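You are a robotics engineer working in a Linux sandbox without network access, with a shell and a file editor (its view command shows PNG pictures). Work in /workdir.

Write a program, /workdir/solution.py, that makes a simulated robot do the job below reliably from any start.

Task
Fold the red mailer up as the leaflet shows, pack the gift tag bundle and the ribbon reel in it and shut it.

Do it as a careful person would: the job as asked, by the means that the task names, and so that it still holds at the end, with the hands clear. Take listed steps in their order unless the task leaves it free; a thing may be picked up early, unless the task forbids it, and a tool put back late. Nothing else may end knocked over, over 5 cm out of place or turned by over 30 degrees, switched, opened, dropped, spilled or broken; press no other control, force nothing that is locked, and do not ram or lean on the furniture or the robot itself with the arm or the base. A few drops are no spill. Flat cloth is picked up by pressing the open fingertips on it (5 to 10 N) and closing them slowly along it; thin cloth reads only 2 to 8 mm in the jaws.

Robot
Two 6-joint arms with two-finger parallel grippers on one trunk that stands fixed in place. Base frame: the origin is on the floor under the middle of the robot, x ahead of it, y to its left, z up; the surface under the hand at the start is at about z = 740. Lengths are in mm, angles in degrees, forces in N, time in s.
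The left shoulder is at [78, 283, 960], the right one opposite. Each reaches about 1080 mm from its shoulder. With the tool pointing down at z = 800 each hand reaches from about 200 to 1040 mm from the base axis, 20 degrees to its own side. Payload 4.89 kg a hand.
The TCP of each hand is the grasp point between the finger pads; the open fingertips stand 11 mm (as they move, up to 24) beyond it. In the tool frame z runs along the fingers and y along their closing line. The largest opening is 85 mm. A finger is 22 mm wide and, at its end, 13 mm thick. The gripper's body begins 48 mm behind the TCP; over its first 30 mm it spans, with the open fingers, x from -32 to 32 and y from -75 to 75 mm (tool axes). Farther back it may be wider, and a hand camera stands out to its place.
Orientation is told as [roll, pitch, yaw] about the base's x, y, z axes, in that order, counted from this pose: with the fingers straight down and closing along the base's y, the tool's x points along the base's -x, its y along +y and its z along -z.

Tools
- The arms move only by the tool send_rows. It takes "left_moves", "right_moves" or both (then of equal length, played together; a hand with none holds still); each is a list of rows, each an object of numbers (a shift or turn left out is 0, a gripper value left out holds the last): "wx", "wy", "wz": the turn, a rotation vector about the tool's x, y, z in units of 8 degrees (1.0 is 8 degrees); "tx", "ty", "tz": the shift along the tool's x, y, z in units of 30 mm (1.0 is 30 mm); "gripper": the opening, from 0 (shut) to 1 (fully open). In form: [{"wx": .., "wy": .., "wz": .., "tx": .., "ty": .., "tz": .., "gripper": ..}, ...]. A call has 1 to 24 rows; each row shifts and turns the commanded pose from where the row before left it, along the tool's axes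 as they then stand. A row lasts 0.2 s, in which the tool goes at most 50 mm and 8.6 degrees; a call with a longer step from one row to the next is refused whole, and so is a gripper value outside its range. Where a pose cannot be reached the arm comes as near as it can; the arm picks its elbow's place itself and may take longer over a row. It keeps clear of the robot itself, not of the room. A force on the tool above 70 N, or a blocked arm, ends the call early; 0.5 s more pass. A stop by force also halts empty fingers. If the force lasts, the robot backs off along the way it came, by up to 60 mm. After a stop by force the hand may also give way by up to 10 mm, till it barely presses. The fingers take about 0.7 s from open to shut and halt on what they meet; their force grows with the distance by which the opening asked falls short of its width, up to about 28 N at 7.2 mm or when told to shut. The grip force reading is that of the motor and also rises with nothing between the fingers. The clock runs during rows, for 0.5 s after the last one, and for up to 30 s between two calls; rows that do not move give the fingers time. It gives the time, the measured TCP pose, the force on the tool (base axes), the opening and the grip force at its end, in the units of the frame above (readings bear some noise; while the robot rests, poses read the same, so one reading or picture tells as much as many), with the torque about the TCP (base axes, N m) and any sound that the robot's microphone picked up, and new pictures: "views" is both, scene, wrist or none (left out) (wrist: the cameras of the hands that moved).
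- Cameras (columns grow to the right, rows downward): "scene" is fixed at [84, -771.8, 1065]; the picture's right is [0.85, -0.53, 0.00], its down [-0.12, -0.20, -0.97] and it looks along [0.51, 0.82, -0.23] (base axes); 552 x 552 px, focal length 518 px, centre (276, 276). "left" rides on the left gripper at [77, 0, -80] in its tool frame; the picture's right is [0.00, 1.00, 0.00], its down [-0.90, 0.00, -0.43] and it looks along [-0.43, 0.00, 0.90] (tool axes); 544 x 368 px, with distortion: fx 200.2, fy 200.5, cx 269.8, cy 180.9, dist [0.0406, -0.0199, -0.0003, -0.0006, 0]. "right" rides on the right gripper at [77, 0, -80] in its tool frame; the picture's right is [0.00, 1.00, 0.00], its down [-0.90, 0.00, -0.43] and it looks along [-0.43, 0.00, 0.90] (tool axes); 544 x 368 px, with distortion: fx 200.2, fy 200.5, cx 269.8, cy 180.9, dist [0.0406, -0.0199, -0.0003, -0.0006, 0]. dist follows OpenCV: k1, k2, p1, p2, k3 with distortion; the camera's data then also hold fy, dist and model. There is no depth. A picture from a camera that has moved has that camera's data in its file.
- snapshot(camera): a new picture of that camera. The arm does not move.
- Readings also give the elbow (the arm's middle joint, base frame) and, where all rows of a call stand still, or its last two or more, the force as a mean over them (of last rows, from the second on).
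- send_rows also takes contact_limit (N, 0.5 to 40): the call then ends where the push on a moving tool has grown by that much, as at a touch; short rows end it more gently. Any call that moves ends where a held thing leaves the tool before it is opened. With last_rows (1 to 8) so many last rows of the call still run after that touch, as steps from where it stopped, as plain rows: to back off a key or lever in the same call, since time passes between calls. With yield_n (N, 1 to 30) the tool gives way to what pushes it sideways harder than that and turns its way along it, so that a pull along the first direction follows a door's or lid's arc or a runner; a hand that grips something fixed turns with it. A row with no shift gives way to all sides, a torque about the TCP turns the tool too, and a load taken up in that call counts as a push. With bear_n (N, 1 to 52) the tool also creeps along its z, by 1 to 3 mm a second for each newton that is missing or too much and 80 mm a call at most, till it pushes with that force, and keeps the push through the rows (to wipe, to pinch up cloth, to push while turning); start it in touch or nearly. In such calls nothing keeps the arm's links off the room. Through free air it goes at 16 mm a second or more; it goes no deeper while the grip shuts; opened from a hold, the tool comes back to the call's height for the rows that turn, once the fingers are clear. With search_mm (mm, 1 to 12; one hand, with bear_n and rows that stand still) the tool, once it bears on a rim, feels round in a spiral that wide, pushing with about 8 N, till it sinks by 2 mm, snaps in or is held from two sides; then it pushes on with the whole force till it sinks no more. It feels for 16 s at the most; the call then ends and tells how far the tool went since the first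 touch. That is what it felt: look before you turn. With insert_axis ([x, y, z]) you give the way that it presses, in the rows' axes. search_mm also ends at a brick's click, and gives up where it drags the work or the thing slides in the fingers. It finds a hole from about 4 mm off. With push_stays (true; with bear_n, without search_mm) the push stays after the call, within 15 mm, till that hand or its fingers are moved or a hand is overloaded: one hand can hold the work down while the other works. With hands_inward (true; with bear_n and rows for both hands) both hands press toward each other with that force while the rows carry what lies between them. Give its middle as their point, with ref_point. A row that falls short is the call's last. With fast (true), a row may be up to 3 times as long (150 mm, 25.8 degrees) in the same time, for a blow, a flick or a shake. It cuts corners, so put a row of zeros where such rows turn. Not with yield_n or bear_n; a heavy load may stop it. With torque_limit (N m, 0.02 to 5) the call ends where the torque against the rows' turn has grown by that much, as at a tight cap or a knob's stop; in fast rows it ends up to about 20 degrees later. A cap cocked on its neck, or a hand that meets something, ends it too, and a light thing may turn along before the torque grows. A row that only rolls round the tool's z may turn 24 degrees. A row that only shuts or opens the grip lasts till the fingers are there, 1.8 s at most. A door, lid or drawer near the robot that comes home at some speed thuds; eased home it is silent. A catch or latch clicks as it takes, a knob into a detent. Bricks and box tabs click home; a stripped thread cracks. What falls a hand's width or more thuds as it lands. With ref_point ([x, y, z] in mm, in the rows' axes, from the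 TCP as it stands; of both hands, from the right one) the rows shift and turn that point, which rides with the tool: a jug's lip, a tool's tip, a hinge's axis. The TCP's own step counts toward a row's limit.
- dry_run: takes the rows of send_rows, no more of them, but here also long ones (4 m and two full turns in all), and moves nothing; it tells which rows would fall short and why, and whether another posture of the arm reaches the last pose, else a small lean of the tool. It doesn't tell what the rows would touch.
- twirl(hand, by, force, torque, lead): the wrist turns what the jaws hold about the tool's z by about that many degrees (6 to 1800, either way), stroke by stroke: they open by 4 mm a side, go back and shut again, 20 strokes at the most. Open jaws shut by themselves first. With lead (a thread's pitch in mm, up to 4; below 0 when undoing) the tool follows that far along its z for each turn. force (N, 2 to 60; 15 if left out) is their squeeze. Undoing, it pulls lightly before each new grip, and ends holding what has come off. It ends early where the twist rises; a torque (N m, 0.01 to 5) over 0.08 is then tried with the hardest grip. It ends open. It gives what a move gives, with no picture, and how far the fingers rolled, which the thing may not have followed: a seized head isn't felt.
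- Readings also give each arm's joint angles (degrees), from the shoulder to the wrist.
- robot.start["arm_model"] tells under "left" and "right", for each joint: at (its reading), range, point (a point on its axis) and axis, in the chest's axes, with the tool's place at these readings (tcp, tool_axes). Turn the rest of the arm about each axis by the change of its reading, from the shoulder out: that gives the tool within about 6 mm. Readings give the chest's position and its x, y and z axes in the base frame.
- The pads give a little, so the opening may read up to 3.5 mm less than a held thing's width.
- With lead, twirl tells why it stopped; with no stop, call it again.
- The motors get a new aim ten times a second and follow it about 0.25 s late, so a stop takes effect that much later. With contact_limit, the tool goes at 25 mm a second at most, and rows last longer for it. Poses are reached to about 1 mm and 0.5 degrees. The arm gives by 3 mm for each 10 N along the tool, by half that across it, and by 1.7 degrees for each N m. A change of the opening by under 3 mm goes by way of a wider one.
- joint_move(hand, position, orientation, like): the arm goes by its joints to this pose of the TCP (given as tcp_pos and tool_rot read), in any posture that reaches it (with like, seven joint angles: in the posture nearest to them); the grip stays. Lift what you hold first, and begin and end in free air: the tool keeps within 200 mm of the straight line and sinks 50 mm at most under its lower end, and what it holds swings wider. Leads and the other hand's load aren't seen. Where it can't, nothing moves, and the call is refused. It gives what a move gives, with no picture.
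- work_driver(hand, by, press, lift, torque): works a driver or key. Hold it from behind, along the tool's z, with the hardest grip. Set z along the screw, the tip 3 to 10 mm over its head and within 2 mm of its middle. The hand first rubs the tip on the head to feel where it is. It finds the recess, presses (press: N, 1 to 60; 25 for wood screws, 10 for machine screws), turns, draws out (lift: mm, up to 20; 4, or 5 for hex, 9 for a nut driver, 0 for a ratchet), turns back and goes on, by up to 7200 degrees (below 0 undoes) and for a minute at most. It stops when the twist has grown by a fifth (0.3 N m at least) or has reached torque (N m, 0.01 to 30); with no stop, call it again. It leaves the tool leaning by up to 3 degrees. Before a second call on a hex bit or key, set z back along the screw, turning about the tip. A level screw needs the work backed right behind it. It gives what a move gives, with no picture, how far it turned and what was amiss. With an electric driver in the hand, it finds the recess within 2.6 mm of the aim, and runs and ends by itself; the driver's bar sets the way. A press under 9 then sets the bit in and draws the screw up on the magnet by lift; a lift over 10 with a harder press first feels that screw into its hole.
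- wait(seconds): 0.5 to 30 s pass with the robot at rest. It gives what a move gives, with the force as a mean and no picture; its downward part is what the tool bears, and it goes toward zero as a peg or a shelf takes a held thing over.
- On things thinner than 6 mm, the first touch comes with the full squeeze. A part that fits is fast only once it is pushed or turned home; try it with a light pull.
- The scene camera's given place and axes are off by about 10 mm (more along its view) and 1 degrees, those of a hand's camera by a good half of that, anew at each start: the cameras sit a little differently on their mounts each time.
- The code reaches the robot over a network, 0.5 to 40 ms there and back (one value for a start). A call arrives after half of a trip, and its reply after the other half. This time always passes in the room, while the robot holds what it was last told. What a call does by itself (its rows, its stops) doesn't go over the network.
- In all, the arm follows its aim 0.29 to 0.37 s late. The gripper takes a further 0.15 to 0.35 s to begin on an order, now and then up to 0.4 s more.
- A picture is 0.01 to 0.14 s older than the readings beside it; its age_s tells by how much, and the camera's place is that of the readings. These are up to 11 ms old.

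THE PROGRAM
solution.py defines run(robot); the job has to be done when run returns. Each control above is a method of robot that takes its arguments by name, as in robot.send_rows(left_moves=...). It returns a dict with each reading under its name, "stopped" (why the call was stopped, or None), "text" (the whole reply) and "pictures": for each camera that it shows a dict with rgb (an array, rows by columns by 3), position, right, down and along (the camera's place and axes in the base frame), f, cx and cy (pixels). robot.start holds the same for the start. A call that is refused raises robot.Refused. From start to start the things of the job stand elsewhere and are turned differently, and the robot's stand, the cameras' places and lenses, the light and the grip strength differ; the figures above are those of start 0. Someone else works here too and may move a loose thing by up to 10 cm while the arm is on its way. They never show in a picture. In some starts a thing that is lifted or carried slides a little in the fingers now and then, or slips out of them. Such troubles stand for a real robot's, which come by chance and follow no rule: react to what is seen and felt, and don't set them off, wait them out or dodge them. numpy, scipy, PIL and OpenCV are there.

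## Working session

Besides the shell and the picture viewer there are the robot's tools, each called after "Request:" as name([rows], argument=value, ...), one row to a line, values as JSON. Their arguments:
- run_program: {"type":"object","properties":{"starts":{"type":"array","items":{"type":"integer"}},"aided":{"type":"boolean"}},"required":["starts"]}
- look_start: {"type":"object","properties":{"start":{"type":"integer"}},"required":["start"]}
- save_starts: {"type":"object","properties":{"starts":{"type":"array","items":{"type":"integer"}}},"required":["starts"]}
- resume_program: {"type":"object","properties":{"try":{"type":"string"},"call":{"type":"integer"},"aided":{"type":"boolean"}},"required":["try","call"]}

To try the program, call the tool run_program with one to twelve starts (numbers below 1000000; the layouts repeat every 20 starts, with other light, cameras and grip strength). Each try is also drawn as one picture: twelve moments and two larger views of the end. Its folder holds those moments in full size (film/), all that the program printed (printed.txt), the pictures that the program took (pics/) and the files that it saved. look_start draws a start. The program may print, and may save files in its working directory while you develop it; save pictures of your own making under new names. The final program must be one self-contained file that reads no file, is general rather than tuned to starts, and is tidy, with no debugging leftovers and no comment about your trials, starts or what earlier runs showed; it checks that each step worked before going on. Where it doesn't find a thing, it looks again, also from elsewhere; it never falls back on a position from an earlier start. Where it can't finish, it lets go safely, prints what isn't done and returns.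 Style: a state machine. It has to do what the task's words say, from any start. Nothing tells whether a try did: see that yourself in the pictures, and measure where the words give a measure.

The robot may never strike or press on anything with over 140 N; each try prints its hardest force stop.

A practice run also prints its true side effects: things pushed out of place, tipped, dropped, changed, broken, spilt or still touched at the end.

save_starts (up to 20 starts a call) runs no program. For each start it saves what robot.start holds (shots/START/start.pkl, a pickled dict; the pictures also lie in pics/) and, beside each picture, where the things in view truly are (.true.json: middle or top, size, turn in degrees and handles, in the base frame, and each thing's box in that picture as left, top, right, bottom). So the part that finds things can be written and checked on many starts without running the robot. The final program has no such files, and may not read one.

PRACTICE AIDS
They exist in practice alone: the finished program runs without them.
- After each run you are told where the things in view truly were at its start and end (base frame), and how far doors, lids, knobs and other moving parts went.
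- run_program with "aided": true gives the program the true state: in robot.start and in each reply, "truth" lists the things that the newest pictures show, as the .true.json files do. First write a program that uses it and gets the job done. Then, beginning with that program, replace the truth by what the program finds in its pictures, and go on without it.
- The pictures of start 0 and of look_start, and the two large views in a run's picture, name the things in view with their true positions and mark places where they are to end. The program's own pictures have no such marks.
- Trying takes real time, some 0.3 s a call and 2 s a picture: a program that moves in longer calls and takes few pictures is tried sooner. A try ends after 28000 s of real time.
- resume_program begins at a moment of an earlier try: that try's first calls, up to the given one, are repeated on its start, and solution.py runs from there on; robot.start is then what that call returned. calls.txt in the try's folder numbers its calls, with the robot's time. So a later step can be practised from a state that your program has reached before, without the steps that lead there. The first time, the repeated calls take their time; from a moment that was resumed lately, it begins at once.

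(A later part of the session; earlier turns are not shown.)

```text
truly, at the end (base frame, mm): red mailer right wall top middle [582.0, -78.0, 798.0], turned to 85.9 degrees (shut 90.0, open 0.0); red mailer left wall top middle [583.0, 79.0, 798.0], turned to 85.8 degrees (shut 90.0, open 0.0); red mailer right lid wing middle [582.0, -70.0, 775.0], turned to 94.4 degrees (shut 90.0, open 0.0); red mailer right outer wall middle [582.0, -80.0, 770.0], turned to 89.5 degrees (shut 90.0, open 0.0); red mailer right inner wall middle [582.0, -75.0, 771.0], turned to 93.3 degrees (shut 90.0, open 0.0); red mailer right front ear middle [551.0, -78.0, 769.0], turned to 89.4 degrees (shut 90.0, open 0.0); red mailer lid middle [583.0, 1.0, 796.0], turned to 91.2 degrees (shut 90.0, open 0.0); red mailer left lid wing middle [583.0, 71.0, 775.0], turned to 94.5 degrees (shut 90.0, open 0.0); red mailer left outer wall middle [583.0, 82.0, 770.0], turned to 89.5 degrees (shut 90.0, open 0.0); red mailer left inner wall middle [583.0, 76.0, 771.0], turned to 93.4 degrees (shut 90.0, open 0.0); red mailer left front ear middle [552.0, 79.0, 769.0], turned to 89.7 degrees (shut 90.0, open 0.0); red mailer back wall middle [633.0, 0.0, 770.0], turned to 91.1 degrees (shut 90.0, open 0.0); red mailer tuck flap middle [533.0, 1.0, 768.0], turned to 88.2 degrees (shut 90.0, open 0.0); red mailer front wall middle [529.0, 1.0, 769.0], turned to 85.8 degrees (shut 90.0, open 0.0); mailer leaflet middle [1013.0, 25.0, 873.0], turned -91.0 degrees
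truly, parts that move: red mailer right inner wall turns from 90 (shut) to 0 (open) degrees: -0 at the start, -0 to 155.9 on the way, 93.3 at the end; red mailer right front ear turns from 90 (shut) to 0 (open) degrees: -0 at the start, -14.9 to 156.5 on the way, 89.4 at the end; red mailer right wall top turns from 90 (shut) to 0 (open) degrees: -0 at the start, -0.2 to 88.3 on the way, 85.9 at the end; red mailer right outer wall turns from 90 (shut) to 0 (open) degrees: -0 at the start, -0.5 to 90.4 on the way, 89.5 at the end; red mailer left inner wall turns from 90 (shut) to 0 (open) degrees: -0 at the start, -0 to 156 on the way, 93.4 at the end; red mailer left wall top turns from 90 (shut) to 0 (open) degrees: -0 at the start, -1.1 to 88.4 on the way, 85.8 at the end; red mailer right back ear turns from 90 (shut) to 0 (open) degrees: 0 at the start, -17.5 to 151.3 on the way, 89.5 at the end; red mailer front wall turns from 90 (shut) to 0 (open) degrees: 0 at the start, 0 to 148.2 on the way, 85.8 at the end
The mailer is packed and shut.

start 178: the program ran to its end; ended at 796 s after 345 calls; force stops 0; side effects: none; picture: runs/071_start178/film.png
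truly, at the start (base frame, mm): red mailer middle [515.0, 26.0, 741.0], turned -136.0 degrees; gift tag bundle middle [422.0, 458.0, 748.0], turned -63.0 degrees; red mailer inside top [518.0, 23.0, 742.0], turned -136.0 degrees; ribbon reel middle [567.0, -308.0, 749.0], turned 93.0 degrees; red mailer right lid wing middle [559.0, -154.0, 741.0], turned to 0.0 degrees (shut 90.0, open 0.0); red mailer right back ear middle [497.0, -100.0, 741.0], turned to 0.0 degrees (shut 90.0, open 0.0); red mailer left front ear middle [533.0, 152.0, 741.0], turned to -0.0 degrees (shut 90.0, open 0.0); mailer leaflet middle [824.0, 229.0, 873.0], turned -90.0 degrees; red mailer lid middle [625.0, -87.0, 741.0], turned to -0.0 degrees (shut 90.0, open 0.0); red mailer left inner wall middle [637.0, 145.0, 741.0], turned to -0.0 degrees (shut 90.0, open 0.0); red mailer tuck flap middle [678.0, -141.0, 741.0], turned to -0.0 degrees (shut 90.0, open 0.0); red mailer left wall top middle [615.0, 124.0, 741.0], turned to -0.0 degrees (shut 90.0, open 0.0); red mailer right wall top middle [415.0, -72.0, 741.0], turned to -0.0 degrees (shut 90.0, open 0.0); red mailer back wall middle [571.0, -31.0, 741.0], turned to -0.0 degrees (shut 90.0, open 0.0); red mailer right inner wall middle [393.0, -93.0, 741.0], turned to -0.0 degrees (shut 90.0, open 0.0); red mailer right outer wall middle [437.0, -51.0, 741.0], turned to -0.0 degrees (shut 90.0, open 0.0)
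truly, at the end (base frame, mm): red mailer right wall top middle [446.0, -81.0, 798.0], turned to 86.4 degrees (shut 90.0, open 0.0); red mailer left wall top middle [448.0, 77.0, 798.0], turned to 86.5 degrees (shut 90.0, open 0.0); red mailer right lid wing middle [446.0, -72.0, 775.0], turned to 96.3 degrees (shut 90.0, open 0.0); red mailer right outer wall middle [446.0, -83.0, 770.0], turned to 89.5 degrees (shut 90.0, open 0.0); red mailer right inner wall middle [446.0, -78.0, 771.0], turned to 92.9 degrees (shut 90.0, open 0.0); red mailer lid middle [447.0, -2.0, 796.0], turned to 91.0 degrees (shut 90.0, open 0.0); red mailer left lid wing middle [447.0, 70.0, 775.0], turned to 93.1 degrees (shut 90.0, open 0.0); red mailer left outer wall middle [448.0, 79.0, 770.0], turned to 89.5 degrees (shut 90.0, open 0.0); red mailer left inner wall middle [448.0, 74.0, 771.0], turned to 92.8 degrees (shut 90.0, open 0.0); red mailer left front ear middle [417.0, 77.0, 770.0], turned to 89.5 degrees (shut 90.0, open 0.0); red mailer back wall middle [497.0, -2.0, 770.0], turned to 91.3 degrees (shut 90.0, open 0.0); red mailer tuck flap middle [398.0, -1.0, 768.0], turned to 88.5 degrees (shut 90.0, open 0.0); red mailer front wall middle [394.0, -1.0, 769.0], turned to 85.0 degrees (shut 90.0, open 0.0); mailer leaflet middle [824.0, 229.0, 873.0], turned -90.0 degrees
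truly, parts that move: red mailer right lid wing turns from 90 (shut) to 0 (open) degrees: 0 at the start, 0 to 164 on the way, 96.3 at the end; red mailer right back ear turns from 90 (shut) to 0 (open) degrees: 0 at the start, -17.2 to 153.5 on the way, 89.5 at the end; red mailer left front ear turns from 90 (shut) to 0 (open) degrees: -0 at the start, -14.2 to 158 on the way, 89.5 at the end; red mailer lid turns from 90 (shut) to 0 (open) degrees: -0 at the start, -30.2 to 91 on the way, 91 at the end; red mailer left inner wall turns from 90 (shut) to 0 (open) degrees: -0 at the start, -0 to 156 on the way, 92.8 at the end; red mailer tuck flap turns from 90 (shut) to 0 (open) degrees: -0 at the start, -0 to 98.9 on the way, 88.5 at the end; red mailer left wall top turns from 90 (shut) to 0 (open) degrees: -0 at the start, -1.1 to 88.5 on the way, 86.5 at the end; red mailer right wall top turns from 90 (shut) to 0 (open) degrees: -0 at the start, -0 to 88.8 on the way, 86.4 at the end
The mailer is packed and shut.

start 179: the program ran to its end; ended at 831 s after 357 calls; force stops 0; side effects: none; picture: runs/071_start179/film.png
truly, at the start (base frame, mm): red mailer middle [547.0, 45.0, 741.0], turned 152.0 degrees; gift tag bundle middle [497.0, 334.0, 748.0], turned -139.0 degrees; red mailer inside top [545.0, 41.0, 742.0], turned 152.0 degrees; ribbon reel middle [624.0, -136.0, 749.0], turned -169.0 degrees; red mailer left lid wing middle [555.0, -140.0, 741.0], turned to 0.0 degrees (shut 90.0, open 0.0); red mailer left back ear middle [600.0, -71.0, 741.0], turned to 0.0 degrees (shut 90.0, open 0.0); red mailer lid middle [473.0, -95.0, 741.0], turned to -0.0 degrees (shut 90.0, open 0.0); red mailer tuck flap middle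 [438.0, -161.0, 741.0], turned to -0.0 degrees (shut 90.0, open 0.0); red mailer back wall middle [510.0, -26.0, 741.0], turned to -0.0 degrees (shut 90.0, open 0.0); red mailer left outer wall middle [644.0, -7.0, 741.0], turned to -0.0 degrees (shut 90.0, open 0.0); red mailer left wall top middle [671.0, -21.0, 741.0], turned to -0.0 degrees (shut 90.0, open 0.0); red mailer left inner wall middle [698.0, -35.0, 741.0], turned to -0.0 degrees (shut 90.0, open 0.0); red mailer right lid wing middle [390.0, -52.0, 741.0], turned to 0.0 degrees (shut 90.0, open 0.0); red mailer right front ear middle [495.0, 161.0, 741.0], turned to -0.0 degrees (shut 90.0, open 0.0); red mailer front wall middle [584.0, 115.0, 741.0], turned to 0.0 degrees (shut 90.0, open 0.0); red mailer right back ear middle [422.0, 23.0, 741.0], turned to 0.0 degrees (shut 90.0, open 0.0)
truly, at the end (base frame, mm): red mailer right wall top middle [478.0, -77.0, 798.0], turned to 86.5 degrees (shut 90.0, open 0.0); red mailer left wall top middle [477.0, 81.0, 798.0], turned to 87.0 degrees (shut 90.0, open 0.0); red mailer right lid wing middle [477.0, -69.0, 775.0], turned to 94.6 degrees (shut 90.0, open 0.0); red mailer right outer wall middle [478.0, -79.0, 770.0], turned to 89.5 degrees (shut 90.0, open 0.0); red mailer right inner wall middle [478.0, -74.0, 771.0], turned to 92.8 degrees (shut 90.0, open 0.0); red mailer lid middle [477.0, 2.0, 796.0], turned to 91.0 degrees (shut 90.0, open 0.0); red mailer left lid wing middle [477.0, 73.0, 775.0], turned to 94.1 degrees (shut 90.0, open 0.0); red mailer left outer wall middle [477.0, 83.0, 770.0], turned to 89.5 degrees (shut 90.0, open 0.0); red mailer left inner wall middle [477.0, 78.0, 770.0], turned to 92.3 degrees (shut 90.0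, open 0.0); red mailer left front ear middle [447.0, 80.0, 769.0], turned to 89.6 degrees (shut 90.0, open 0.0); red mailer back wall middle [528.0, 2.0, 770.0], turned to 91.3 degrees (shut 90.0, open 0.0); red mailer tuck flap middle [428.0, 2.0, 768.0], turned to 88.5 degrees (shut 90.0, open 0.0); red mailer front wall middle [425.0, 2.0, 769.0], turned to 86.1 degrees (shut 90.0, open 0.0); mailer leaflet middle [894.0, -2.0, 873.0], turned -98.0 degrees
truly, parts that move: red mailer left lid wing turns from 90 (shut) to 0 (open) degrees: 0 at the start, 0 to 159.9 on the way, 94.1 at the end; red mailer left back ear turns from 90 (shut) to 0 (open) degrees: 0 at the start, -13.4 to 150.6 on the way, 89.5 at the end; red mailer lid turns from 90 (shut) to 0 (open) degrees: -0 at the start, -29.4 to 91 on the way, 91 at the end; red mailer tuck flap turns from 90 (shut) to 0 (open) degrees: -0 at the start, -0 to 99.8 on the way, 88.5 at the end; red mailer back wall turns from 90 (shut) to 0 (open) degrees: -0 at the start, -0.1 to 106 on the way, 91.3 at the end; red mailer left outer wall turns from 90 (shut) to 0 (open) degrees: -0 at the start, -1.3 to 90.4 on the way, 89.5 at the end; red mailer left wall top turns from 90 (shut) to 0 (open) degrees: -0 at the start, -1.1 to 88.7 on the way, 87 at the end; red mailer left inner wall turns from 90 (shut) to 0 (open) degrees: -0 at the start, -0 to 155.9 on the way, 92.3 at the end
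The mailer is packed and shut.

start 180: the program ran to its end; ended at 1099 s after 485 calls; force stops 0; side effects: none; picture: runs/071_start180/film.png
truly, at the start (base frame, mm): red mailer middle [680.0, 227.0, 742.0], turned -99.0 degrees; gift tag bundle middle [520.0, 401.0, 748.0], turned 109.0 degrees; red mailer inside top [684.0, 227.0, 743.0], turned -99.0 degrees; ribbon reel middle [642.0, -355.0, 749.0], turned 62.0 degrees; red mailer right inner wall middle [654.0, 59.0, 742.0], turned to -0.0 degrees (shut 90.0, open 0.0); red mailer right wall top middle [659.0, 89.0, 742.0], turned to -0.0 degrees (shut 90.0, open 0.0); red mailer right front ear middle [588.0, 140.0, 741.0], turned to 0.1 degrees (shut 90.0, open 0.0); red mailer right outer wall middle [663.0, 119.0, 742.0], turned to -0.0 degrees (shut 90.0, open 0.0); red mailer right back ear middle [742.0, 116.0, 742.0], turned to -0.0 degrees (shut 90.0, open 0.0); red mailer left front ear middle [618.0, 338.0, 742.0], turned to -0.0 degrees (shut 90.0, open 0.0); red mailer left inner wall middle [706.0, 396.0, 742.0], turned to -0.0 degrees (shut 90.0, open 0.0); red mailer left wall top middle [701.0, 366.0, 742.0], turned to -0.0 degrees (shut 90.0, open 0.0); red mailer left outer wall middle [697.0, 335.0, 742.0], turned to -0.0 degrees (shut 90.0, open 0.0); red mailer front wall middle [602.0, 239.0, 741.0], turned to 0.0 degrees (shut 90.0, open 0.0); red mailer right lid wing middle [823.0, 111.0, 743.0], turned to -0.0 degrees (shut 90.0, open 0.0); red mailer back wall middle [759.0, 215.0, 742.0], turned to 0.1 degrees (shut 90.0, open 0.0)
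truly, at the end (base frame, mm): red mailer right wall top middle [577.0, -74.0, 798.0], turned to 86.6 degrees (shut 90.0, open 0.0); red mailer left wall top middle [577.0, 83.0, 798.0], turned to 86.3 degrees (shut 90.0, open 0.0); red mailer right lid wing middle [577.0, -67.0, 775.0], turned to 93.8 degrees (shut 90.0, open 0.0); red mailer right outer wall middle [577.0, -77.0, 770.0], turned to 89.5 degrees (shut 90.0, open 0.0); red mailer right inner wall middle [577.0, -71.0, 771.0], turned to 92.6 degrees (shut 90.0, open 0.0); red mailer lid middle [577.0, 4.0, 796.0], turned to 91.0 degrees (shut 90.0, open 0.0); red mailer left lid wing middle [577.0, 75.0, 775.0], turned to 94.9 degrees (shut 90.0, open 0.0); red mailer left outer wall middle [577.0, 85.0, 770.0], turned to 89.5 degrees (shut 90.0, open 0.0); red mailer left inner wall middle [577.0, 80.0, 771.0], turned to 92.9 degrees (shut 90.0, open 0.0); red mailer back wall middle [628.0, 4.0, 770.0], turned to 91.3 degrees (shut 90.0, open 0.0); red mailer tuck flap middle [528.0, 5.0, 769.0], turned to 88.5 degrees (shut 90.0, open 0.0); red mailer front wall middle [525.0, 5.0, 769.0], turned to 86.9 degrees (shut 90.0, open 0.0); mailer leaflet middle [983.0, 44.0, 873.0], turned -99.0 degrees
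truly, parts that move: red mailer right inner wall turns from 90 (shut) to 0 (open) degrees: -0 at the start, -0 to 155.9 on the way, 92.6 at the end; red mailer right wall top turns from 90 (shut) to 0 (open) degrees: -0 at the start, -0.1 to 89.1 on the way, 86.6 at the end; red mailer right front ear turns from 90 (shut) to 0 (open) degrees: 0.1 at the start, -13.2 to 158.9 on the way, 89.4 at the end; red mailer right outer wall turns from 90 (shut) to 0 (open) degrees: -0 at the start, -0 to 90.4 on the way, 89.5 at the end; red mailer right back ear turns from 90 (shut) to 0 (open) degrees: -0 at the start, -17.1 to 149.4 on the way, 89.5 at the end; red mailer left front ear turns from 90 (shut) to 0 (open) degrees: -0 at the start, -13.2 to 157.8 on the way, 89.5 at the end; red mailer left inner wall turns from 90 (shut) to 0 (open) degrees: -0 at the start, -0 to 156 on the way, 92.9 at the end; red mailer left wall top turns from 90 (shut) to 0 (open) degrees: -0 at the start, -1.1 to 88 on the way, 86.3 at the end
The mailer is packed and shut.

start 181: the program ran to its end; ended at 876 s after 367 calls; force stops 0; side effects: none; picture: runs/071_start181/film.png
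truly, at the start (base frame, mm): red mailer middle [554.0, -49.0, 741.0], turned -155.0 degrees; gift tag bundle middle [646.0, 222.0, 748.0], turned -140.0 degrees; red mailer inside top [556.0, -52.0, 742.0], turned -155.0 degrees; ribbon reel middle [445.0, -247.0, 749.0], turned -36.0 degrees; red mailer left front ear middle [613.0, 64.0, 741.0], turned to -0.0 degrees (shut 90.0, open 0.0); red mailer lid middle [621.0, -192.0, 741.0], turned to -0.0 degrees (shut 90.0, open 0.0); red mailer front wall middle [521.0, 23.0, 741.0], turned to 0.0 degrees (shut 90.0, open 0.0); red mailer right lid wing middle [536.0, -232.0, 741.0], turned to 0.0 degrees (shut 90.0, open 0.0); red mailer tuck flap middle [652.0, -260.0, 741.0], turned to -0.0 degrees (shut 90.0, open 0.0); red mailer back wall middle [588.0, -121.0, 741.0], turned to -0.0 degrees (shut 90.0, open 0.0); red mailer right back ear middle [496.0, -161.0, 741.0], turned to 0.0 degrees (shut 90.0, open 0.0); red mailer left lid wing middle [706.0, -154.0, 741.0], turned to 0.0 degrees (shut 90.0, open 0.0); red mailer left outer wall middle [654.0, -3.0, 741.0], turned to -0.0 degrees (shut 90.0, open 0.0); red mailer left wall top middle [682.0, 10.0, 741.0], turned to -0.0 degrees (shut 90.0, open 0.0); red mailer right front ear middle [430.0, -20.0, 741.0], turned to -0.0 degrees (shut 90.0, open 0.0); red mailer left back ear middle [678.0, -77.0, 741.0], turned to 0.0 degrees (shut 90.0, open 0.0)
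truly, at the end (base frame, mm): red mailer right wall top middle [438.0, -78.0, 798.0], turned to 87.1 degrees (shut 90.0, open 0.0); red mailer left wall top middle [444.0, 79.0, 798.0], turned to 86.5 degrees (shut 90.0, open 0.0); red mailer right lid wing middle [437.0, -71.0, 775.0], turned to 93.0 degrees (shut 90.0, open 0.0); red mailer right outer wall middle [438.0, -81.0, 770.0], turned to 89.5 degrees (shut 90.0, open 0.0); red mailer right inner wall middle [438.0, -75.0, 770.0], turned to 92.2 degrees (shut 90.0, open 0.0); red mailer lid middle [441.0, 0.0, 796.0], turned to 91.0 degrees (shut 90.0, open 0.0); red mailer left lid wing middle [444.0, 71.0, 775.0], turned to 93.6 degrees (shut 90.0, open 0.0); red mailer left outer wall middle [444.0, 81.0, 770.0], turned to 89.5 degrees (shut 90.0, open 0.0); red mailer left inner wall middle [444.0, 76.0, 771.0], turned to 92.7 degrees (shut 90.0, open 0.0); red mailer left front ear middle [414.0, 80.0, 769.0], turned to 89.8 degrees (shut 90.0, open 0.0); red mailer back wall middle [491.0, -2.0, 770.0], turned to 91.3 degrees (shut 90.0, open 0.0); red mailer tuck flap middle [392.0, 2.0, 769.0], turned to 88.5 degrees (shut 90.0, open 0.0); red mailer front wall middle [388.0, 3.0, 769.0], turned to 85.9 degrees (shut 90.0, open 0.0); mailer leaflet middle [868.0, 30.0, 873.0], turned -75.0 degrees
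truly, parts that move: red mailer left front ear turns from 90 (shut) to 0 (open) degrees: -0 at the start, -14.6 to 161 on the way, 89.8 at the end; red mailer lid turns from 90 (shut) to 0 (open) degrees: -0 at the start, -31.3 to 91 on the way, 91 at the end; red mailer front wall turns from 90 (shut) to 0 (open) degrees: 0 at the start, 0 to 146.5 on the way, 85.9 at the end; red mailer right lid wing turns from 90 (shut) to 0 (open) degrees: 0 at the start, 0 to 158.2 on the way, 93 at the end; red mailer tuck flap turns from 90 (shut) to 0 (open) degrees: -0 at the start, -0 to 101.6 on the way, 88.5 at the end; red mailer back wall turns from 90 (shut) to 0 (open) degrees: -0 at the start, -0.1 to 105.9 on the way, 91.3 at the end; red mailer right back ear turns from 90 (shut) to 0 (open) degrees: 0 at the start, -14 to 153.7 on the way, 89.5 at the end; red mailer left lid wing turns from 90 (shut) to 0 (open) degrees: 0 at the start, 0 to 159 on the way, 93.6 at the end
The mailer is packed and shut.

start 182: the program ran to its end; ended at 824 s after 353 calls; force stops 0; side effects: none; picture: runs/071_start182/film.png
truly, at the start (base frame, mm): red mailer middle [540.0, -125.0, 741.0], turned -148.0 degrees; gift tag bundle middle [591.0, 203.0, 748.0], turned 147.0 degrees; red mailer inside top [542.0, -129.0, 742.0], turned -148.0 degrees; ribbon reel middle [465.0, -333.0, 749.0], turned 82.0 degrees; red mailer right lid wing middle [545.0, -310.0, 741.0], turned to 0.0 degrees (shut 90.0, open 0.0); red mailer right back ear middle [496.0, -245.0, 741.0], turned to 0.0 degrees (shut 90.0, open 0.0); red mailer tuck flap middle [663.0, -323.0, 741.0], turned to -0.0 degrees (shut 90.0, open 0.0); red mailer lid middle [624.0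, -259.0, 741.0], turned to -0.0 degrees (shut 90.0, open 0.0); red mailer back wall middle [582.0, -193.0, 741.0], turned to -0.0 degrees (shut 90.0, open 0.0); red mailer right wall top middle [421.0, -200.0, 741.0], turned to -0.0 degrees (shut 90.0, open 0.0); red mailer right inner wall middle [395.0, -216.0, 741.0], turned to -0.0 degrees (shut 90.0, open 0.0); red mailer right outer wall middle [447.0, -183.0, 741.0], turned to -0.0 degrees (shut 90.0, open 0.0); red mailer left front ear middle [584.0, -6.0, 741.0], turned to -0.0 degrees (shut 90.0, open 0.0); red mailer left lid wing middle [704.0, -211.0, 741.0], turned to 0.0 degrees (shut 90.0, open 0.0); red mailer front wall middle [498.0, -58.0, 741.0], turned to 0.0 degrees (shut 90.0, open 0.0); red mailer left back ear middle [667.0, -138.0, 741.0], turned to 0.0 degrees (shut 90.0, open 0.0)
truly, at the end (base frame, mm): red mailer right wall top middle [515.0, -78.0, 798.0], turned to 85.4 degrees (shut 90.0, open 0.0); red mailer left wall top middle [528.0, 79.0, 798.0], turned to 86.3 degrees (shut 90.0, open 0.0); red mailer right lid wing middle [515.0, -69.0, 775.0], turned to 95.7 degrees (shut 90.0, open 0.0); red mailer right outer wall middle [515.0, -80.0, 770.0], turned to 89.5 degrees (shut 90.0, open 0.0); red mailer right inner wall middle [515.0, -75.0, 771.0], turned to 93.8 degrees (shut 90.0, open 0.0); red mailer lid middle [521.0, 1.0, 796.0], turned to 90.9 degrees (shut 90.0, open 0.0); red mailer left lid wing middle [527.0, 72.0, 775.0], turned to 93.8 degrees (shut 90.0, open 0.0); red mailer left outer wall middle [528.0, 81.0, 770.0], turned to 89.5 degrees (shut 90.0, open 0.0); red mailer left inner wall middle [527.0, 76.0, 771.0], turned to 92.9 degrees (shut 90.0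, open 0.0); red mailer left front ear middle [497.0, 81.0, 769.0], turned to 89.7 degrees (shut 90.0, open 0.0); red mailer back wall middle [571.0, -3.0, 770.0], turned to 91.3 degrees (shut 90.0, open 0.0); red mailer tuck flap middle [472.0, 5.0, 769.0], turned to 88.6 degrees (shut 90.0, open 0.0); red mailer front wall middle [468.0, 5.0, 769.0], turned to 85.5 degrees (shut 90.0, open 0.0); mailer leaflet middle [944.0, -68.0, 873.0], turned -80.0 degrees
truly, parts that move: red mailer right lid wing turns from 90 (shut) to 0 (open) degrees: 0 at the start, 0 to 162.6 on the way, 95.7 at the end; red mailer right back ear turns from 90 (shut) to 0 (open) degrees: 0 at the start, -14.3 to 150.4 on the way, 89.5 at the end; red mailer tuck flap turns from 90 (shut) to 0 (open) degrees: -0 at the start, -0 to 98.5 on the way, 88.6 at the end; red mailer lid turns from 90 (shut) to 0 (open) degrees: -0 at the start, -28.8 to 90.9 on the way, 90.9 at the end; red mailer back wall turns from 90 (shut) to 0 (open) degrees: -0 at the start, -0.1 to 106 on the way, 91.3 at the end; red mailer right wall top turns from 90 (shut) to 0 (open) degrees: -0 at the start, -0 to 87.9 on the way, 85.4 at the end; red mailer right inner wall turns from 90 (shut) to 0 (open) degrees: -0 at the start, -0 to 155.9 on the way, 93.8 at the end; red mailer right outer wall turns from 90 (shut) to 0 (open) degrees: -0 at the start, -0 to 90.4 on the way, 89.5 at the end
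The mailer is packed and shut.

start 185: the program ran to its end; ended at 935 s after 406 calls; force stops 0; side effects: none; picture: runs/071_start185/film.png
truly, at the start (base frame, mm): red mailer middle [516.0, -97.0, 741.0], turned -88.0 degrees; gift tag bundle middle [454.0, 215.0, 748.0], turned -24.0 degrees; red mailer inside top [520.0, -96.0, 742.0], turned -88.0 degrees; ribbon reel middle [391.0, -356.0, 749.0], turned 78.0 degrees; red mailer left inner wall middle [509.0, 74.0, 741.0], turned to 0.3 degrees (shut 90.0, open 0.0); red mailer left wall top middle [510.0, 44.0, 741.0], turned to 0.2 degrees (shut 90.0, open 0.0); red mailer left outer wall middle [511.0, 13.0, 741.0], turned to -0.6 degrees (shut 90.0, open 0.0); red mailer left back ear middle [589.0, 7.0, 742.0], turned to -0.0 degrees (shut 90.0, open 0.0); red mailer right inner wall middle [523.0, -267.0, 741.0], turned to 0.0 degrees (shut 90.0, open 0.0); red mailer right wall top middle [521.0, -237.0, 741.0], turned to 0.0 degrees (shut 90.0, open 0.0); red mailer right back ear middle [598.0, -194.0, 741.0], turned to 0.4 degrees (shut 90.0, open 0.0); red mailer left front ear middle [434.0, 1.0, 742.0], turned to -0.0 degrees (shut 90.0, open 0.0); red mailer left lid wing middle [671.0, 3.0, 742.0], turned to -0.0 degrees (shut 90.0, open 0.0); red mailer right lid wing middle [678.0, -184.0, 742.0], turned to -0.0 degrees (shut 90.0, open 0.0); red mailer right outer wall middle [520.0, -206.0, 741.0], turned to 0.3 degrees (shut 90.0, open 0.0); red mailer back wall middle [595.0, -93.0, 741.0], turned to -0.1 degrees (shut 90.0, open 0.0)
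truly, at the end (base frame, mm): red mailer right wall top middle [426.0, -81.0, 798.0], turned to 86.2 degrees (shut 90.0, open 0.0); red mailer left wall top middle [421.0, 77.0, 798.0], turned to 86.6 degrees (shut 90.0, open 0.0); red mailer right lid wing middle [426.0, -73.0, 775.0], turned to 94.3 degrees (shut 90.0, open 0.0); red mailer right outer wall middle [426.0, -83.0, 770.0], turned to 89.5 degrees (shut 90.0, open 0.0); red mailer right inner wall middle [425.0, -78.0, 771.0], turned to 93.0 degrees (shut 90.0, open 0.0); red mailer right front ear middle [395.0, -82.0, 769.0], turned to 89.4 degrees (shut 90.0, open 0.0); red mailer lid middle [424.0, -2.0, 796.0], turned to 92.4 degrees (shut 90.0, open 0.0); red mailer left lid wing middle [422.0, 68.0, 775.0], turned to 96.1 degrees (shut 90.0, open 0.0); red mailer left outer wall middle [421.0, 79.0, 770.0], turned to 89.5 degrees (shut 90.0, open 0.0); red mailer left inner wall middle [421.0, 74.0, 771.0], turned to 92.6 degrees (shut 90.0, open 0.0); red mailer tuck flap middle [374.0, -4.0, 768.0], turned to 87.0 degrees (shut 90.0, open 0.0); red mailer front wall middle [370.0, -4.0, 769.0], turned to 86.1 degrees (shut 90.0, open 0.0); red mailer back wall middle [474.0, -1.0, 770.0], turned to 90.0 degrees (shut 90.0, open 0.0); red mailer left front ear middle [390.0, 76.0, 769.0], turned to 89.4 degrees (shut 90.0, open 0.0); mailer leaflet middle [851.0, -113.0, 873.0], turned -74.0 degrees
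truly, parts that move: red mailer left inner wall turns from 90 (shut) to 0 (open) degrees: 0.3 at the start, -0 to 155.8 on the way, 92.6 at the end; red mailer left wall top turns from 90 (shut) to 0 (open) degrees: 0.2 at the start, -1 to 88.4 on the way, 86.6 at the end; red mailer left outer wall turns from 90 (shut) to 0 (open) degrees: -0.6 at the start, -2.5 to 90.6 on the way, 89.5 at the end; red mailer left back ear turns from 90 (shut) to 0 (open) degrees: -0 at the start, -10.5 to 152.7 on the way, 89.4 at the end; red mailer right inner wall turns from 90 (shut) to 0 (open) degrees: 0 at the start, 0 to 155.8 on the way, 93 at the end; red mailer right wall top turns from 90 (shut) to 0 (open) degrees: 0 at the start, -0.2 to 88.7 on the way, 86.2 at the end; red mailer right back ear turns from 90 (shut) to 0 (open) degrees: 0.4 at the start, -10.5 to 151.4 on the way, 89.4 at the end; red mailer left front ear turns from 90 (shut) to 0 (open) degrees: -0 at the start, -13 to 158.8 on the way, 89.4 at the end
The mailer is packed and shut.
```

```bash
cd /workdir && cat my/inside.py; python3 my/inside.py 071; for d in runs/071_*; do echo $d $(cat $d/printed.txt | tr '\n' '|'); done
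```

```text
exec(open('/workdir/my/mod.py').read())
ims=[]
for d in sorted(glob.glob(f'runs/{sys.argv[1]}*')):
    F=[f for f in sorted(glob.glob(d+'/pics/*.png')) if 'scene' not in f]
    J=[json.load(open(f[:-4]+'.json')) for f in F]
    top=[f for f,j in zip(F,J) if abs(j['position'][2]-1076)<8 and j['along'][2]<-0.87 and abs(j['position'][1])<110 and j['along'][0]>0.38]
    a=np.array(Image.open(top[-1]).convert('RGB'))[30:200,185:355] if top else np.zeros((170,170,3),np.uint8)
    b=cv2.resize(np.array(Image.open(F[-1]).convert('RGB'))[0:250,150:400],(170,170),interpolation=cv2.INTER_AREA)
    im=np.ascontiguousarray(np.hstack([a,b])); cv2.putText(im,d.split('start')[1],(3,14),0,0.5,(0,0,255),2); ims.append(im)
save(ims,4)
runs/071_start172 The mailer is packed and shut.|
runs/071_start173 The mailer is packed and shut.|
runs/071_start174 The mailer is packed and shut.|
runs/071_start175 The mailer is packed and shut.|
runs/071_start176 The mailer is packed and shut.|
runs/071_start177 The mailer is packed and shut.|
runs/071_start178 The mailer is packed and shut.|
runs/071_start179 The mailer is packed and shut.|
runs/071_start180 The mailer is packed and shut.|
runs/071_start181 The mailer is packed and shut.|
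runs/071_start182 The mailer is packed and shut.|
runs/071_start185 The mailer is packed and shut.|
```

View /workdir/my/a.png

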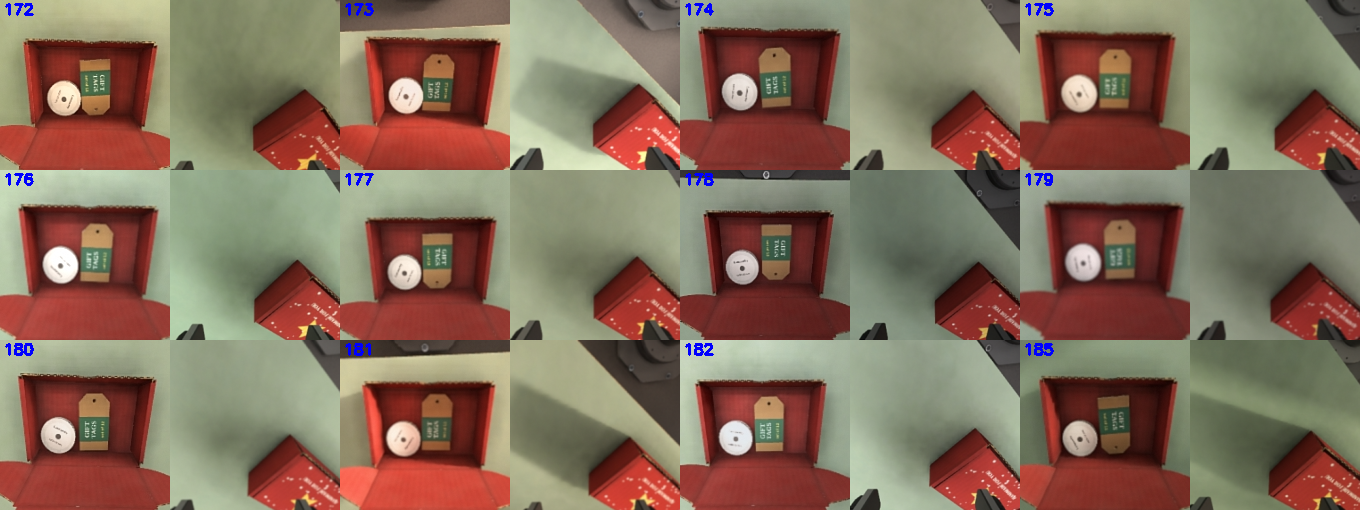

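View /workdir/runs/071_start180/film.png

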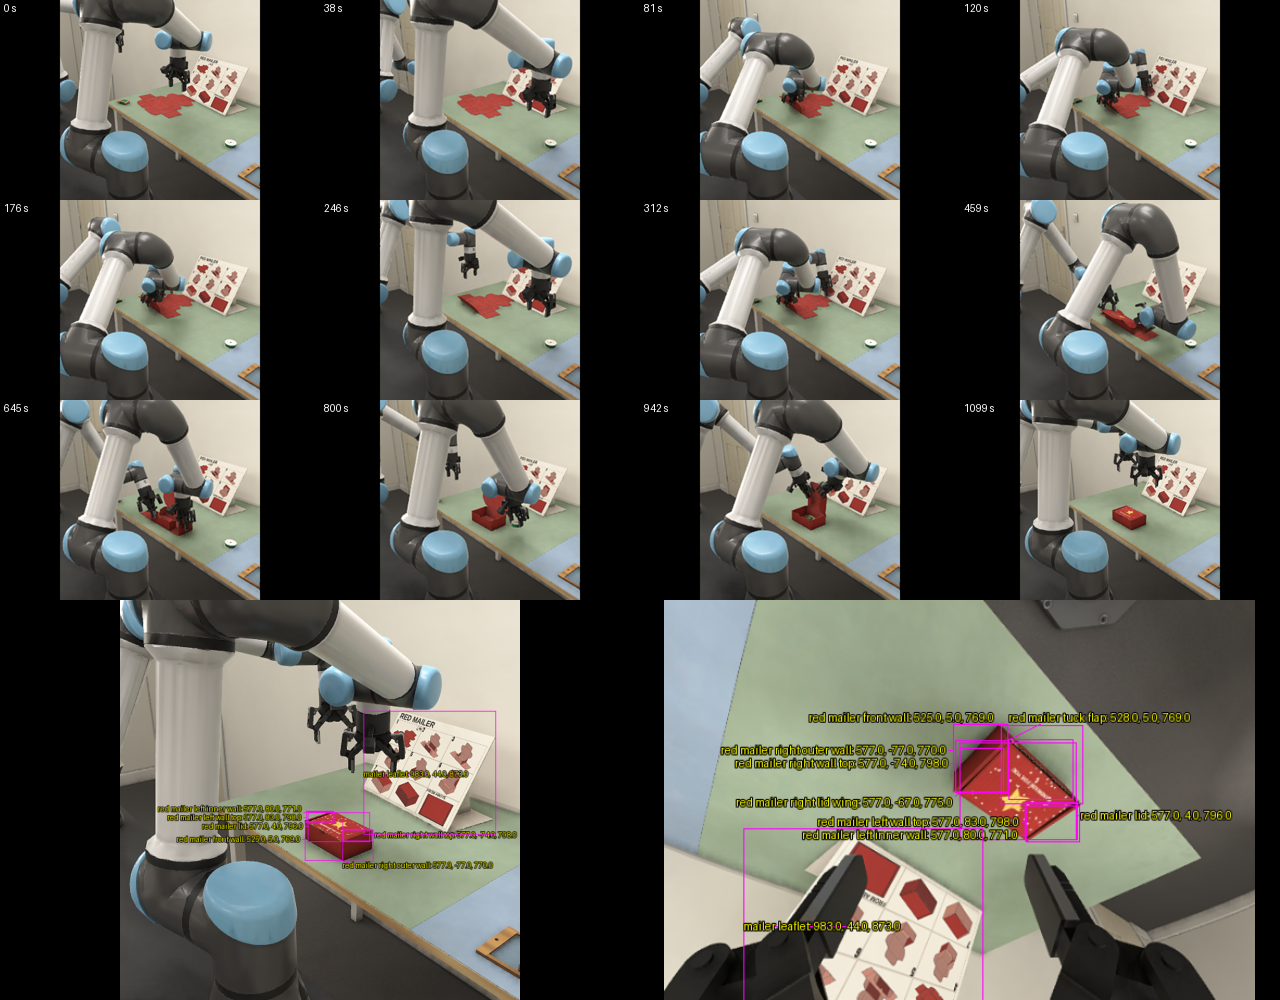

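Request:
run_program(starts=[183,184,186,187,188,189,190,191,200,205,220,225])

```text
start 183: the program ran to its end; ended at 949 s after 410 calls; force stops 0; side effects: none; picture: runs/072_start183/film.png
truly, at the start (base frame, mm): red mailer middle [682.0, -58.0, 741.0], turned -132.0 degrees; gift tag bundle middle [642.0, 183.0, 748.0], turned -122.0 degrees; red mailer inside top [685.0, -61.0, 742.0], turned -132.0 degrees; ribbon reel middle [649.0, -303.0, 749.0], turned -177.0 degrees; red mailer left front ear middle [692.0, 68.0, 741.0], turned to -0.0 degrees (shut 90.0, open 0.0); red mailer front wall middle [624.0, -6.0, 741.0], turned to 0.0 degrees (shut 90.0, open 0.0); red mailer right lid wing middle [738.0, -235.0, 741.0], turned to 0.0 degrees (shut 90.0, open 0.0); red mailer right back ear middle [673.0, -185.0, 741.0], turned to 0.0 degrees (shut 90.0, open 0.0); red mailer right front ear middle [557.0, -81.0, 741.0], turned to -0.0 degrees (shut 90.0, open 0.0); red mailer left outer wall middle [756.0, 23.0, 741.0], turned to -0.0 degrees (shut 90.0, open 0.0); red mailer left wall top middle [776.0, 46.0, 741.0], turned to -0.0 degrees (shut 90.0, open 0.0); red mailer right inner wall middle [568.0, -185.0, 741.0], turned to -0.0 degrees (shut 90.0, open 0.0); red mailer right wall top middle [588.0, -163.0, 741.0], turned to -0.0 degrees (shut 90.0, open 0.0); red mailer left inner wall middle [796.0, 68.0, 741.0], turned to -0.0 degrees (shut 90.0, open 0.0); red mailer tuck flap middle [855.0, -215.0, 741.0], turned to -0.0 degrees (shut 90.0, open 0.0); red mailer lid middle [800.0, -164.0, 741.0], turned to -0.0 degrees (shut 90.0, open 0.0)
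truly, at the end (base frame, mm): red mailer right wall top middle [589.0, -72.0, 798.0], turned to 86.8 degrees (shut 90.0, open 0.0); red mailer left wall top middle [589.0, 85.0, 798.0], turned to 86.3 degrees (shut 90.0, open 0.0); red mailer right lid wing middle [588.0, -67.0, 775.0], turned to 89.0 degrees (shut 90.0, open 0.0); red mailer right outer wall middle [589.0, -75.0, 770.0], turned to 89.5 degrees (shut 90.0, open 0.0); red mailer right inner wall middle [589.0, -70.0, 770.0], turned to 92.4 degrees (shut 90.0, open 0.0); red mailer lid middle [589.0, 6.0, 796.0], turned to 90.6 degrees (shut 90.0, open 0.0); red mailer left lid wing middle [589.0, 76.0, 775.0], turned to 97.9 degrees (shut 90.0, open 0.0); red mailer left outer wall middle [589.0, 87.0, 770.0], turned to 89.5 degrees (shut 90.0, open 0.0); red mailer left inner wall middle [589.0, 82.0, 771.0], turned to 92.9 degrees (shut 90.0, open 0.0); red mailer left front ear middle [559.0, 85.0, 769.0], turned to 89.5 degrees (shut 90.0, open 0.0); red mailer back wall middle [639.0, 6.0, 770.0], turned to 91.3 degrees (shut 90.0, open 0.0); red mailer tuck flap middle [540.0, 7.0, 769.0], turned to 88.9 degrees (shut 90.0, open 0.0); red mailer front wall middle [536.0, 7.0, 769.0], turned to 86.3 degrees (shut 90.0, open 0.0); mailer leaflet middle [1030.0, -46.0, 873.0], turned -90.0 degrees
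truly, parts that move: red mailer left front ear turns from 90 (shut) to 0 (open) degrees: -0 at the start, -11.3 to 156.7 on the way, 89.5 at the end; red mailer front wall turns from 90 (shut) to 0 (open) degrees: 0 at the start, 0 to 145.7 on the way, 86.3 at the end; red mailer right lid wing turns from 90 (shut) to 0 (open) degrees: 0 at the start, 0 to 161 on the way, 89 at the end; red mailer right back ear turns from 90 (shut) to 0 (open) degrees: 0 at the start, -14 to 155.7 on the way, 89.5 at the end; red mailer right front ear turns from 90 (shut) to 0 (open) degrees: -0 at the start, -11.3 to 157.7 on the way, 89.4 at the end; red mailer left outer wall turns from 90 (shut) to 0 (open) degrees: -0 at the start, -3.6 to 90.5 on the way, 89.5 at the end; red mailer left wall top turns from 90 (shut) to 0 (open) degrees: -0 at the start, -1 to 88 on the way, 86.3 at the end; red mailer right inner wall turns from 90 (shut) to 0 (open) degrees: -0 at the start, -0 to 155.8 on the way, 92.4 at the end
clear_away bundle: the gift tag bundle is not where it was
The mailer is packed and shut.

start 184: the program ran to its end; ended at 809 s after 344 calls; force stops 0; side effects: none; picture: runs/072_start184/film.png
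truly, at the start (base frame, mm): red mailer middle [585.0, 80.0, 741.0], turned -175.0 degrees; gift tag bundle middle [512.0, 331.0, 748.0], turned 113.0 degrees; red mailer inside top [585.0, 76.0, 742.0], turned -175.0 degrees; ribbon reel middle [665.0, -334.0, 749.0], turned -73.0 degrees; red mailer front wall middle [578.0, 159.0, 741.0], turned to 0.0 degrees (shut 90.0, open 0.0); red mailer left front ear middle [678.0, 167.0, 741.0], turned to -0.0 degrees (shut 90.0, open 0.0); red mailer tuck flap middle [606.0, -152.0, 741.0], turned to -0.0 degrees (shut 90.0, open 0.0); red mailer right front ear middle [478.0, 149.0, 741.0], turned to -0.0 degrees (shut 90.0, open 0.0); red mailer left lid wing middle [692.0, -70.0, 741.0], turned to 0.0 degrees (shut 90.0, open 0.0); red mailer lid middle [599.0, -77.0, 741.0], turned to -0.0 degrees (shut 90.0, open 0.0); red mailer left outer wall middle [694.0, 90.0, 741.0], turned to -0.0 degrees (shut 90.0, open 0.0); red mailer left wall top middle [724.0, 93.0, 741.0], turned to -0.0 degrees (shut 90.0, open 0.0); red mailer right lid wing middle [506.0, -86.0, 741.0], turned to 0.0 degrees (shut 90.0, open 0.0); red mailer left inner wall middle [754.0, 96.0, 741.0], turned to -0.0 degrees (shut 90.0, open 0.0); red mailer right outer wall middle [476.0, 71.0, 741.0], turned to -0.0 degrees (shut 90.0, open 0.0); red mailer back wall middle [592.0, 1.0, 741.0], turned to -0.0 degrees (shut 90.0, open 0.0)
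truly, at the end (base frame, mm): red mailer right wall top middle [528.0, -78.0, 798.0], turned to 84.9 degrees (shut 90.0, open 0.0); red mailer left wall top middle [530.0, 80.0, 798.0], turned to 86.0 degrees (shut 90.0, open 0.0); red mailer right lid wing middle [527.0, -70.0, 775.0], turned to 93.5 degrees (shut 90.0, open 0.0); red mailer right outer wall middle [528.0, -80.0, 770.0], turned to 89.5 degrees (shut 90.0, open 0.0); red mailer right inner wall middle [528.0, -75.0, 771.0], turned to 94.3 degrees (shut 90.0, open 0.0); red mailer lid middle [529.0, 1.0, 796.0], turned to 91.0 degrees (shut 90.0, open 0.0); red mailer left lid wing middle [529.0, 72.0, 775.0], turned to 93.6 degrees (shut 90.0, open 0.0); red mailer left outer wall middle [530.0, 82.0, 770.0], turned to 89.5 degrees (shut 90.0, open 0.0); red mailer left inner wall middle [530.0, 77.0, 771.0], turned to 93.3 degrees (shut 90.0, open 0.0); red mailer left front ear middle [499.0, 80.0, 769.0], turned to 89.8 degrees (shut 90.0, open 0.0); red mailer back wall middle [579.0, 0.0, 770.0], turned to 91.3 degrees (shut 90.0, open 0.0); red mailer tuck flap middle [479.0, 2.0, 768.0], turned to 88.5 degrees (shut 90.0, open 0.0); red mailer front wall middle [476.0, 2.0, 769.0], turned to 85.8 degrees (shut 90.0, open 0.0); mailer leaflet middle [963.0, 84.0, 873.0], turned -86.0 degrees
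truly, parts that move: red mailer front wall turns from 90 (shut) to 0 (open) degrees: 0 at the start, 0 to 145.8 on the way, 85.8 at the end; red mailer left front ear turns from 90 (shut) to 0 (open) degrees: -0 at the start, -12.3 to 158.3 on the way, 89.8 at the end; red mailer tuck flap turns from 90 (shut) to 0 (open) degrees: -0 at the start, -0 to 97.5 on the way, 88.5 at the end; red mailer right front ear turns from 90 (shut) to 0 (open) degrees: -0 at the start, -12.3 to 159.2 on the way, 89.4 at the end; red mailer left lid wing turns from 90 (shut) to 0 (open) degrees: 0 at the start, 0 to 159.1 on the way, 93.6 at the end; red mailer lid turns from 90 (shut) to 0 (open) degrees: -0 at the start, -27 to 91 on the way, 91 at the end; red mailer left outer wall turns from 90 (shut) to 0 (open) degrees: -0 at the start, -0.4 to 90.5 on the way, 89.5 at the end; red mailer left wall top turns from 90 (shut) to 0 (open) degrees: -0 at the start, -1 to 87.8 on the way, 86 at the end
The mailer is packed and shut.

start 186: the program ran to its end; ended at 847 s after 363 calls; force stops 0; side effects: none; picture: runs/072_start186/film.png
truly, at the start (base frame, mm): red mailer middle [631.0, 94.0, 741.0], turned 0.0 degrees; gift tag bundle middle [537.0, 461.0, 748.0], turned -159.0 degrees; red mailer inside top [631.0, 98.0, 742.0], turned 0.0 degrees; ribbon reel middle [756.0, -186.0, 749.0], turned -9.0 degrees; red mailer left front ear middle [531.0, 16.0, 741.0], turned to -0.0 degrees (shut 90.0, open 0.0); red mailer front wall middle [631.0, 15.0, 741.0], turned to 0.0 degrees (shut 90.0, open 0.0); red mailer tuck flap middle [630.0, 327.0, 741.0], turned to -0.0 degrees (shut 90.0, open 0.0); red mailer left outer wall middle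 [521.0, 93.0, 741.0], turned to -0.0 degrees (shut 90.0, open 0.0); red mailer left wall top middle [491.0, 93.0, 741.0], turned to -0.0 degrees (shut 90.0, open 0.0); red mailer left lid wing middle [537.0, 252.0, 741.0], turned to 0.0 degrees (shut 90.0, open 0.0); red mailer right front ear middle [732.0, 16.0, 741.0], turned to -0.0 degrees (shut 90.0, open 0.0); red mailer left inner wall middle [461.0, 93.0, 741.0], turned to -0.0 degrees (shut 90.0, open 0.0); red mailer lid middle [630.0, 252.0, 741.0], turned to -0.0 degrees (shut 90.0, open 0.0); red mailer right lid wing middle [724.0, 253.0, 741.0], turned to 0.0 degrees (shut 90.0, open 0.0); red mailer right outer wall middle [740.0, 94.0, 741.0], turned to -0.0 degrees (shut 90.0, open 0.0); red mailer left back ear middle [530.0, 171.0, 741.0], turned to 0.0 degrees (shut 90.0, open 0.0)
truly, at the end (base frame, mm): red mailer right wall top middle [573.0, -80.0, 798.0], turned to 85.0 degrees (shut 90.0, open 0.0); red mailer left wall top middle [585.0, 77.0, 798.0], turned to 92.9 degrees (shut 90.0, open 0.0); red mailer right lid wing middle [573.0, -73.0, 775.0], turned to 93.7 degrees (shut 90.0, open 0.0); red mailer right outer wall middle [573.0, -83.0, 770.0], turned to 89.5 degrees (shut 90.0, open 0.0); red mailer right inner wall middle [573.0, -77.0, 771.0], turned to 94.3 degrees (shut 90.0, open 0.0); red mailer right front ear middle [542.0, -78.0, 770.0], turned to 89.4 degrees (shut 90.0, open 0.0); red mailer lid middle [579.0, -2.0, 796.0], turned to 90.6 degrees (shut 90.0, open 0.0); red mailer left lid wing middle [584.0, 69.0, 775.0], turned to 95.2 degrees (shut 90.0, open 0.0); red mailer left outer wall middle [585.0, 79.0, 770.0], turned to 89.5 degrees (shut 90.0, open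 0.0); red mailer left inner wall middle [585.0, 74.0, 770.0], turned to 86.4 degrees (shut 90.0, open 0.0); red mailer left front ear middle [553.0, 79.0, 770.0], turned to 89.4 degrees (shut 90.0, open 0.0); red mailer back wall middle [629.0, -6.0, 770.0], turned to 91.3 degrees (shut 90.0, open 0.0); red mailer tuck flap middle [530.0, 2.0, 769.0], turned to 88.8 degrees (shut 90.0, open 0.0); red mailer front wall middle [525.0, 2.0, 769.0], turned to 84.3 degrees (shut 90.0, open 0.0); mailer leaflet middle [1008.0, 18.0, 873.0], turned -88.0 degrees
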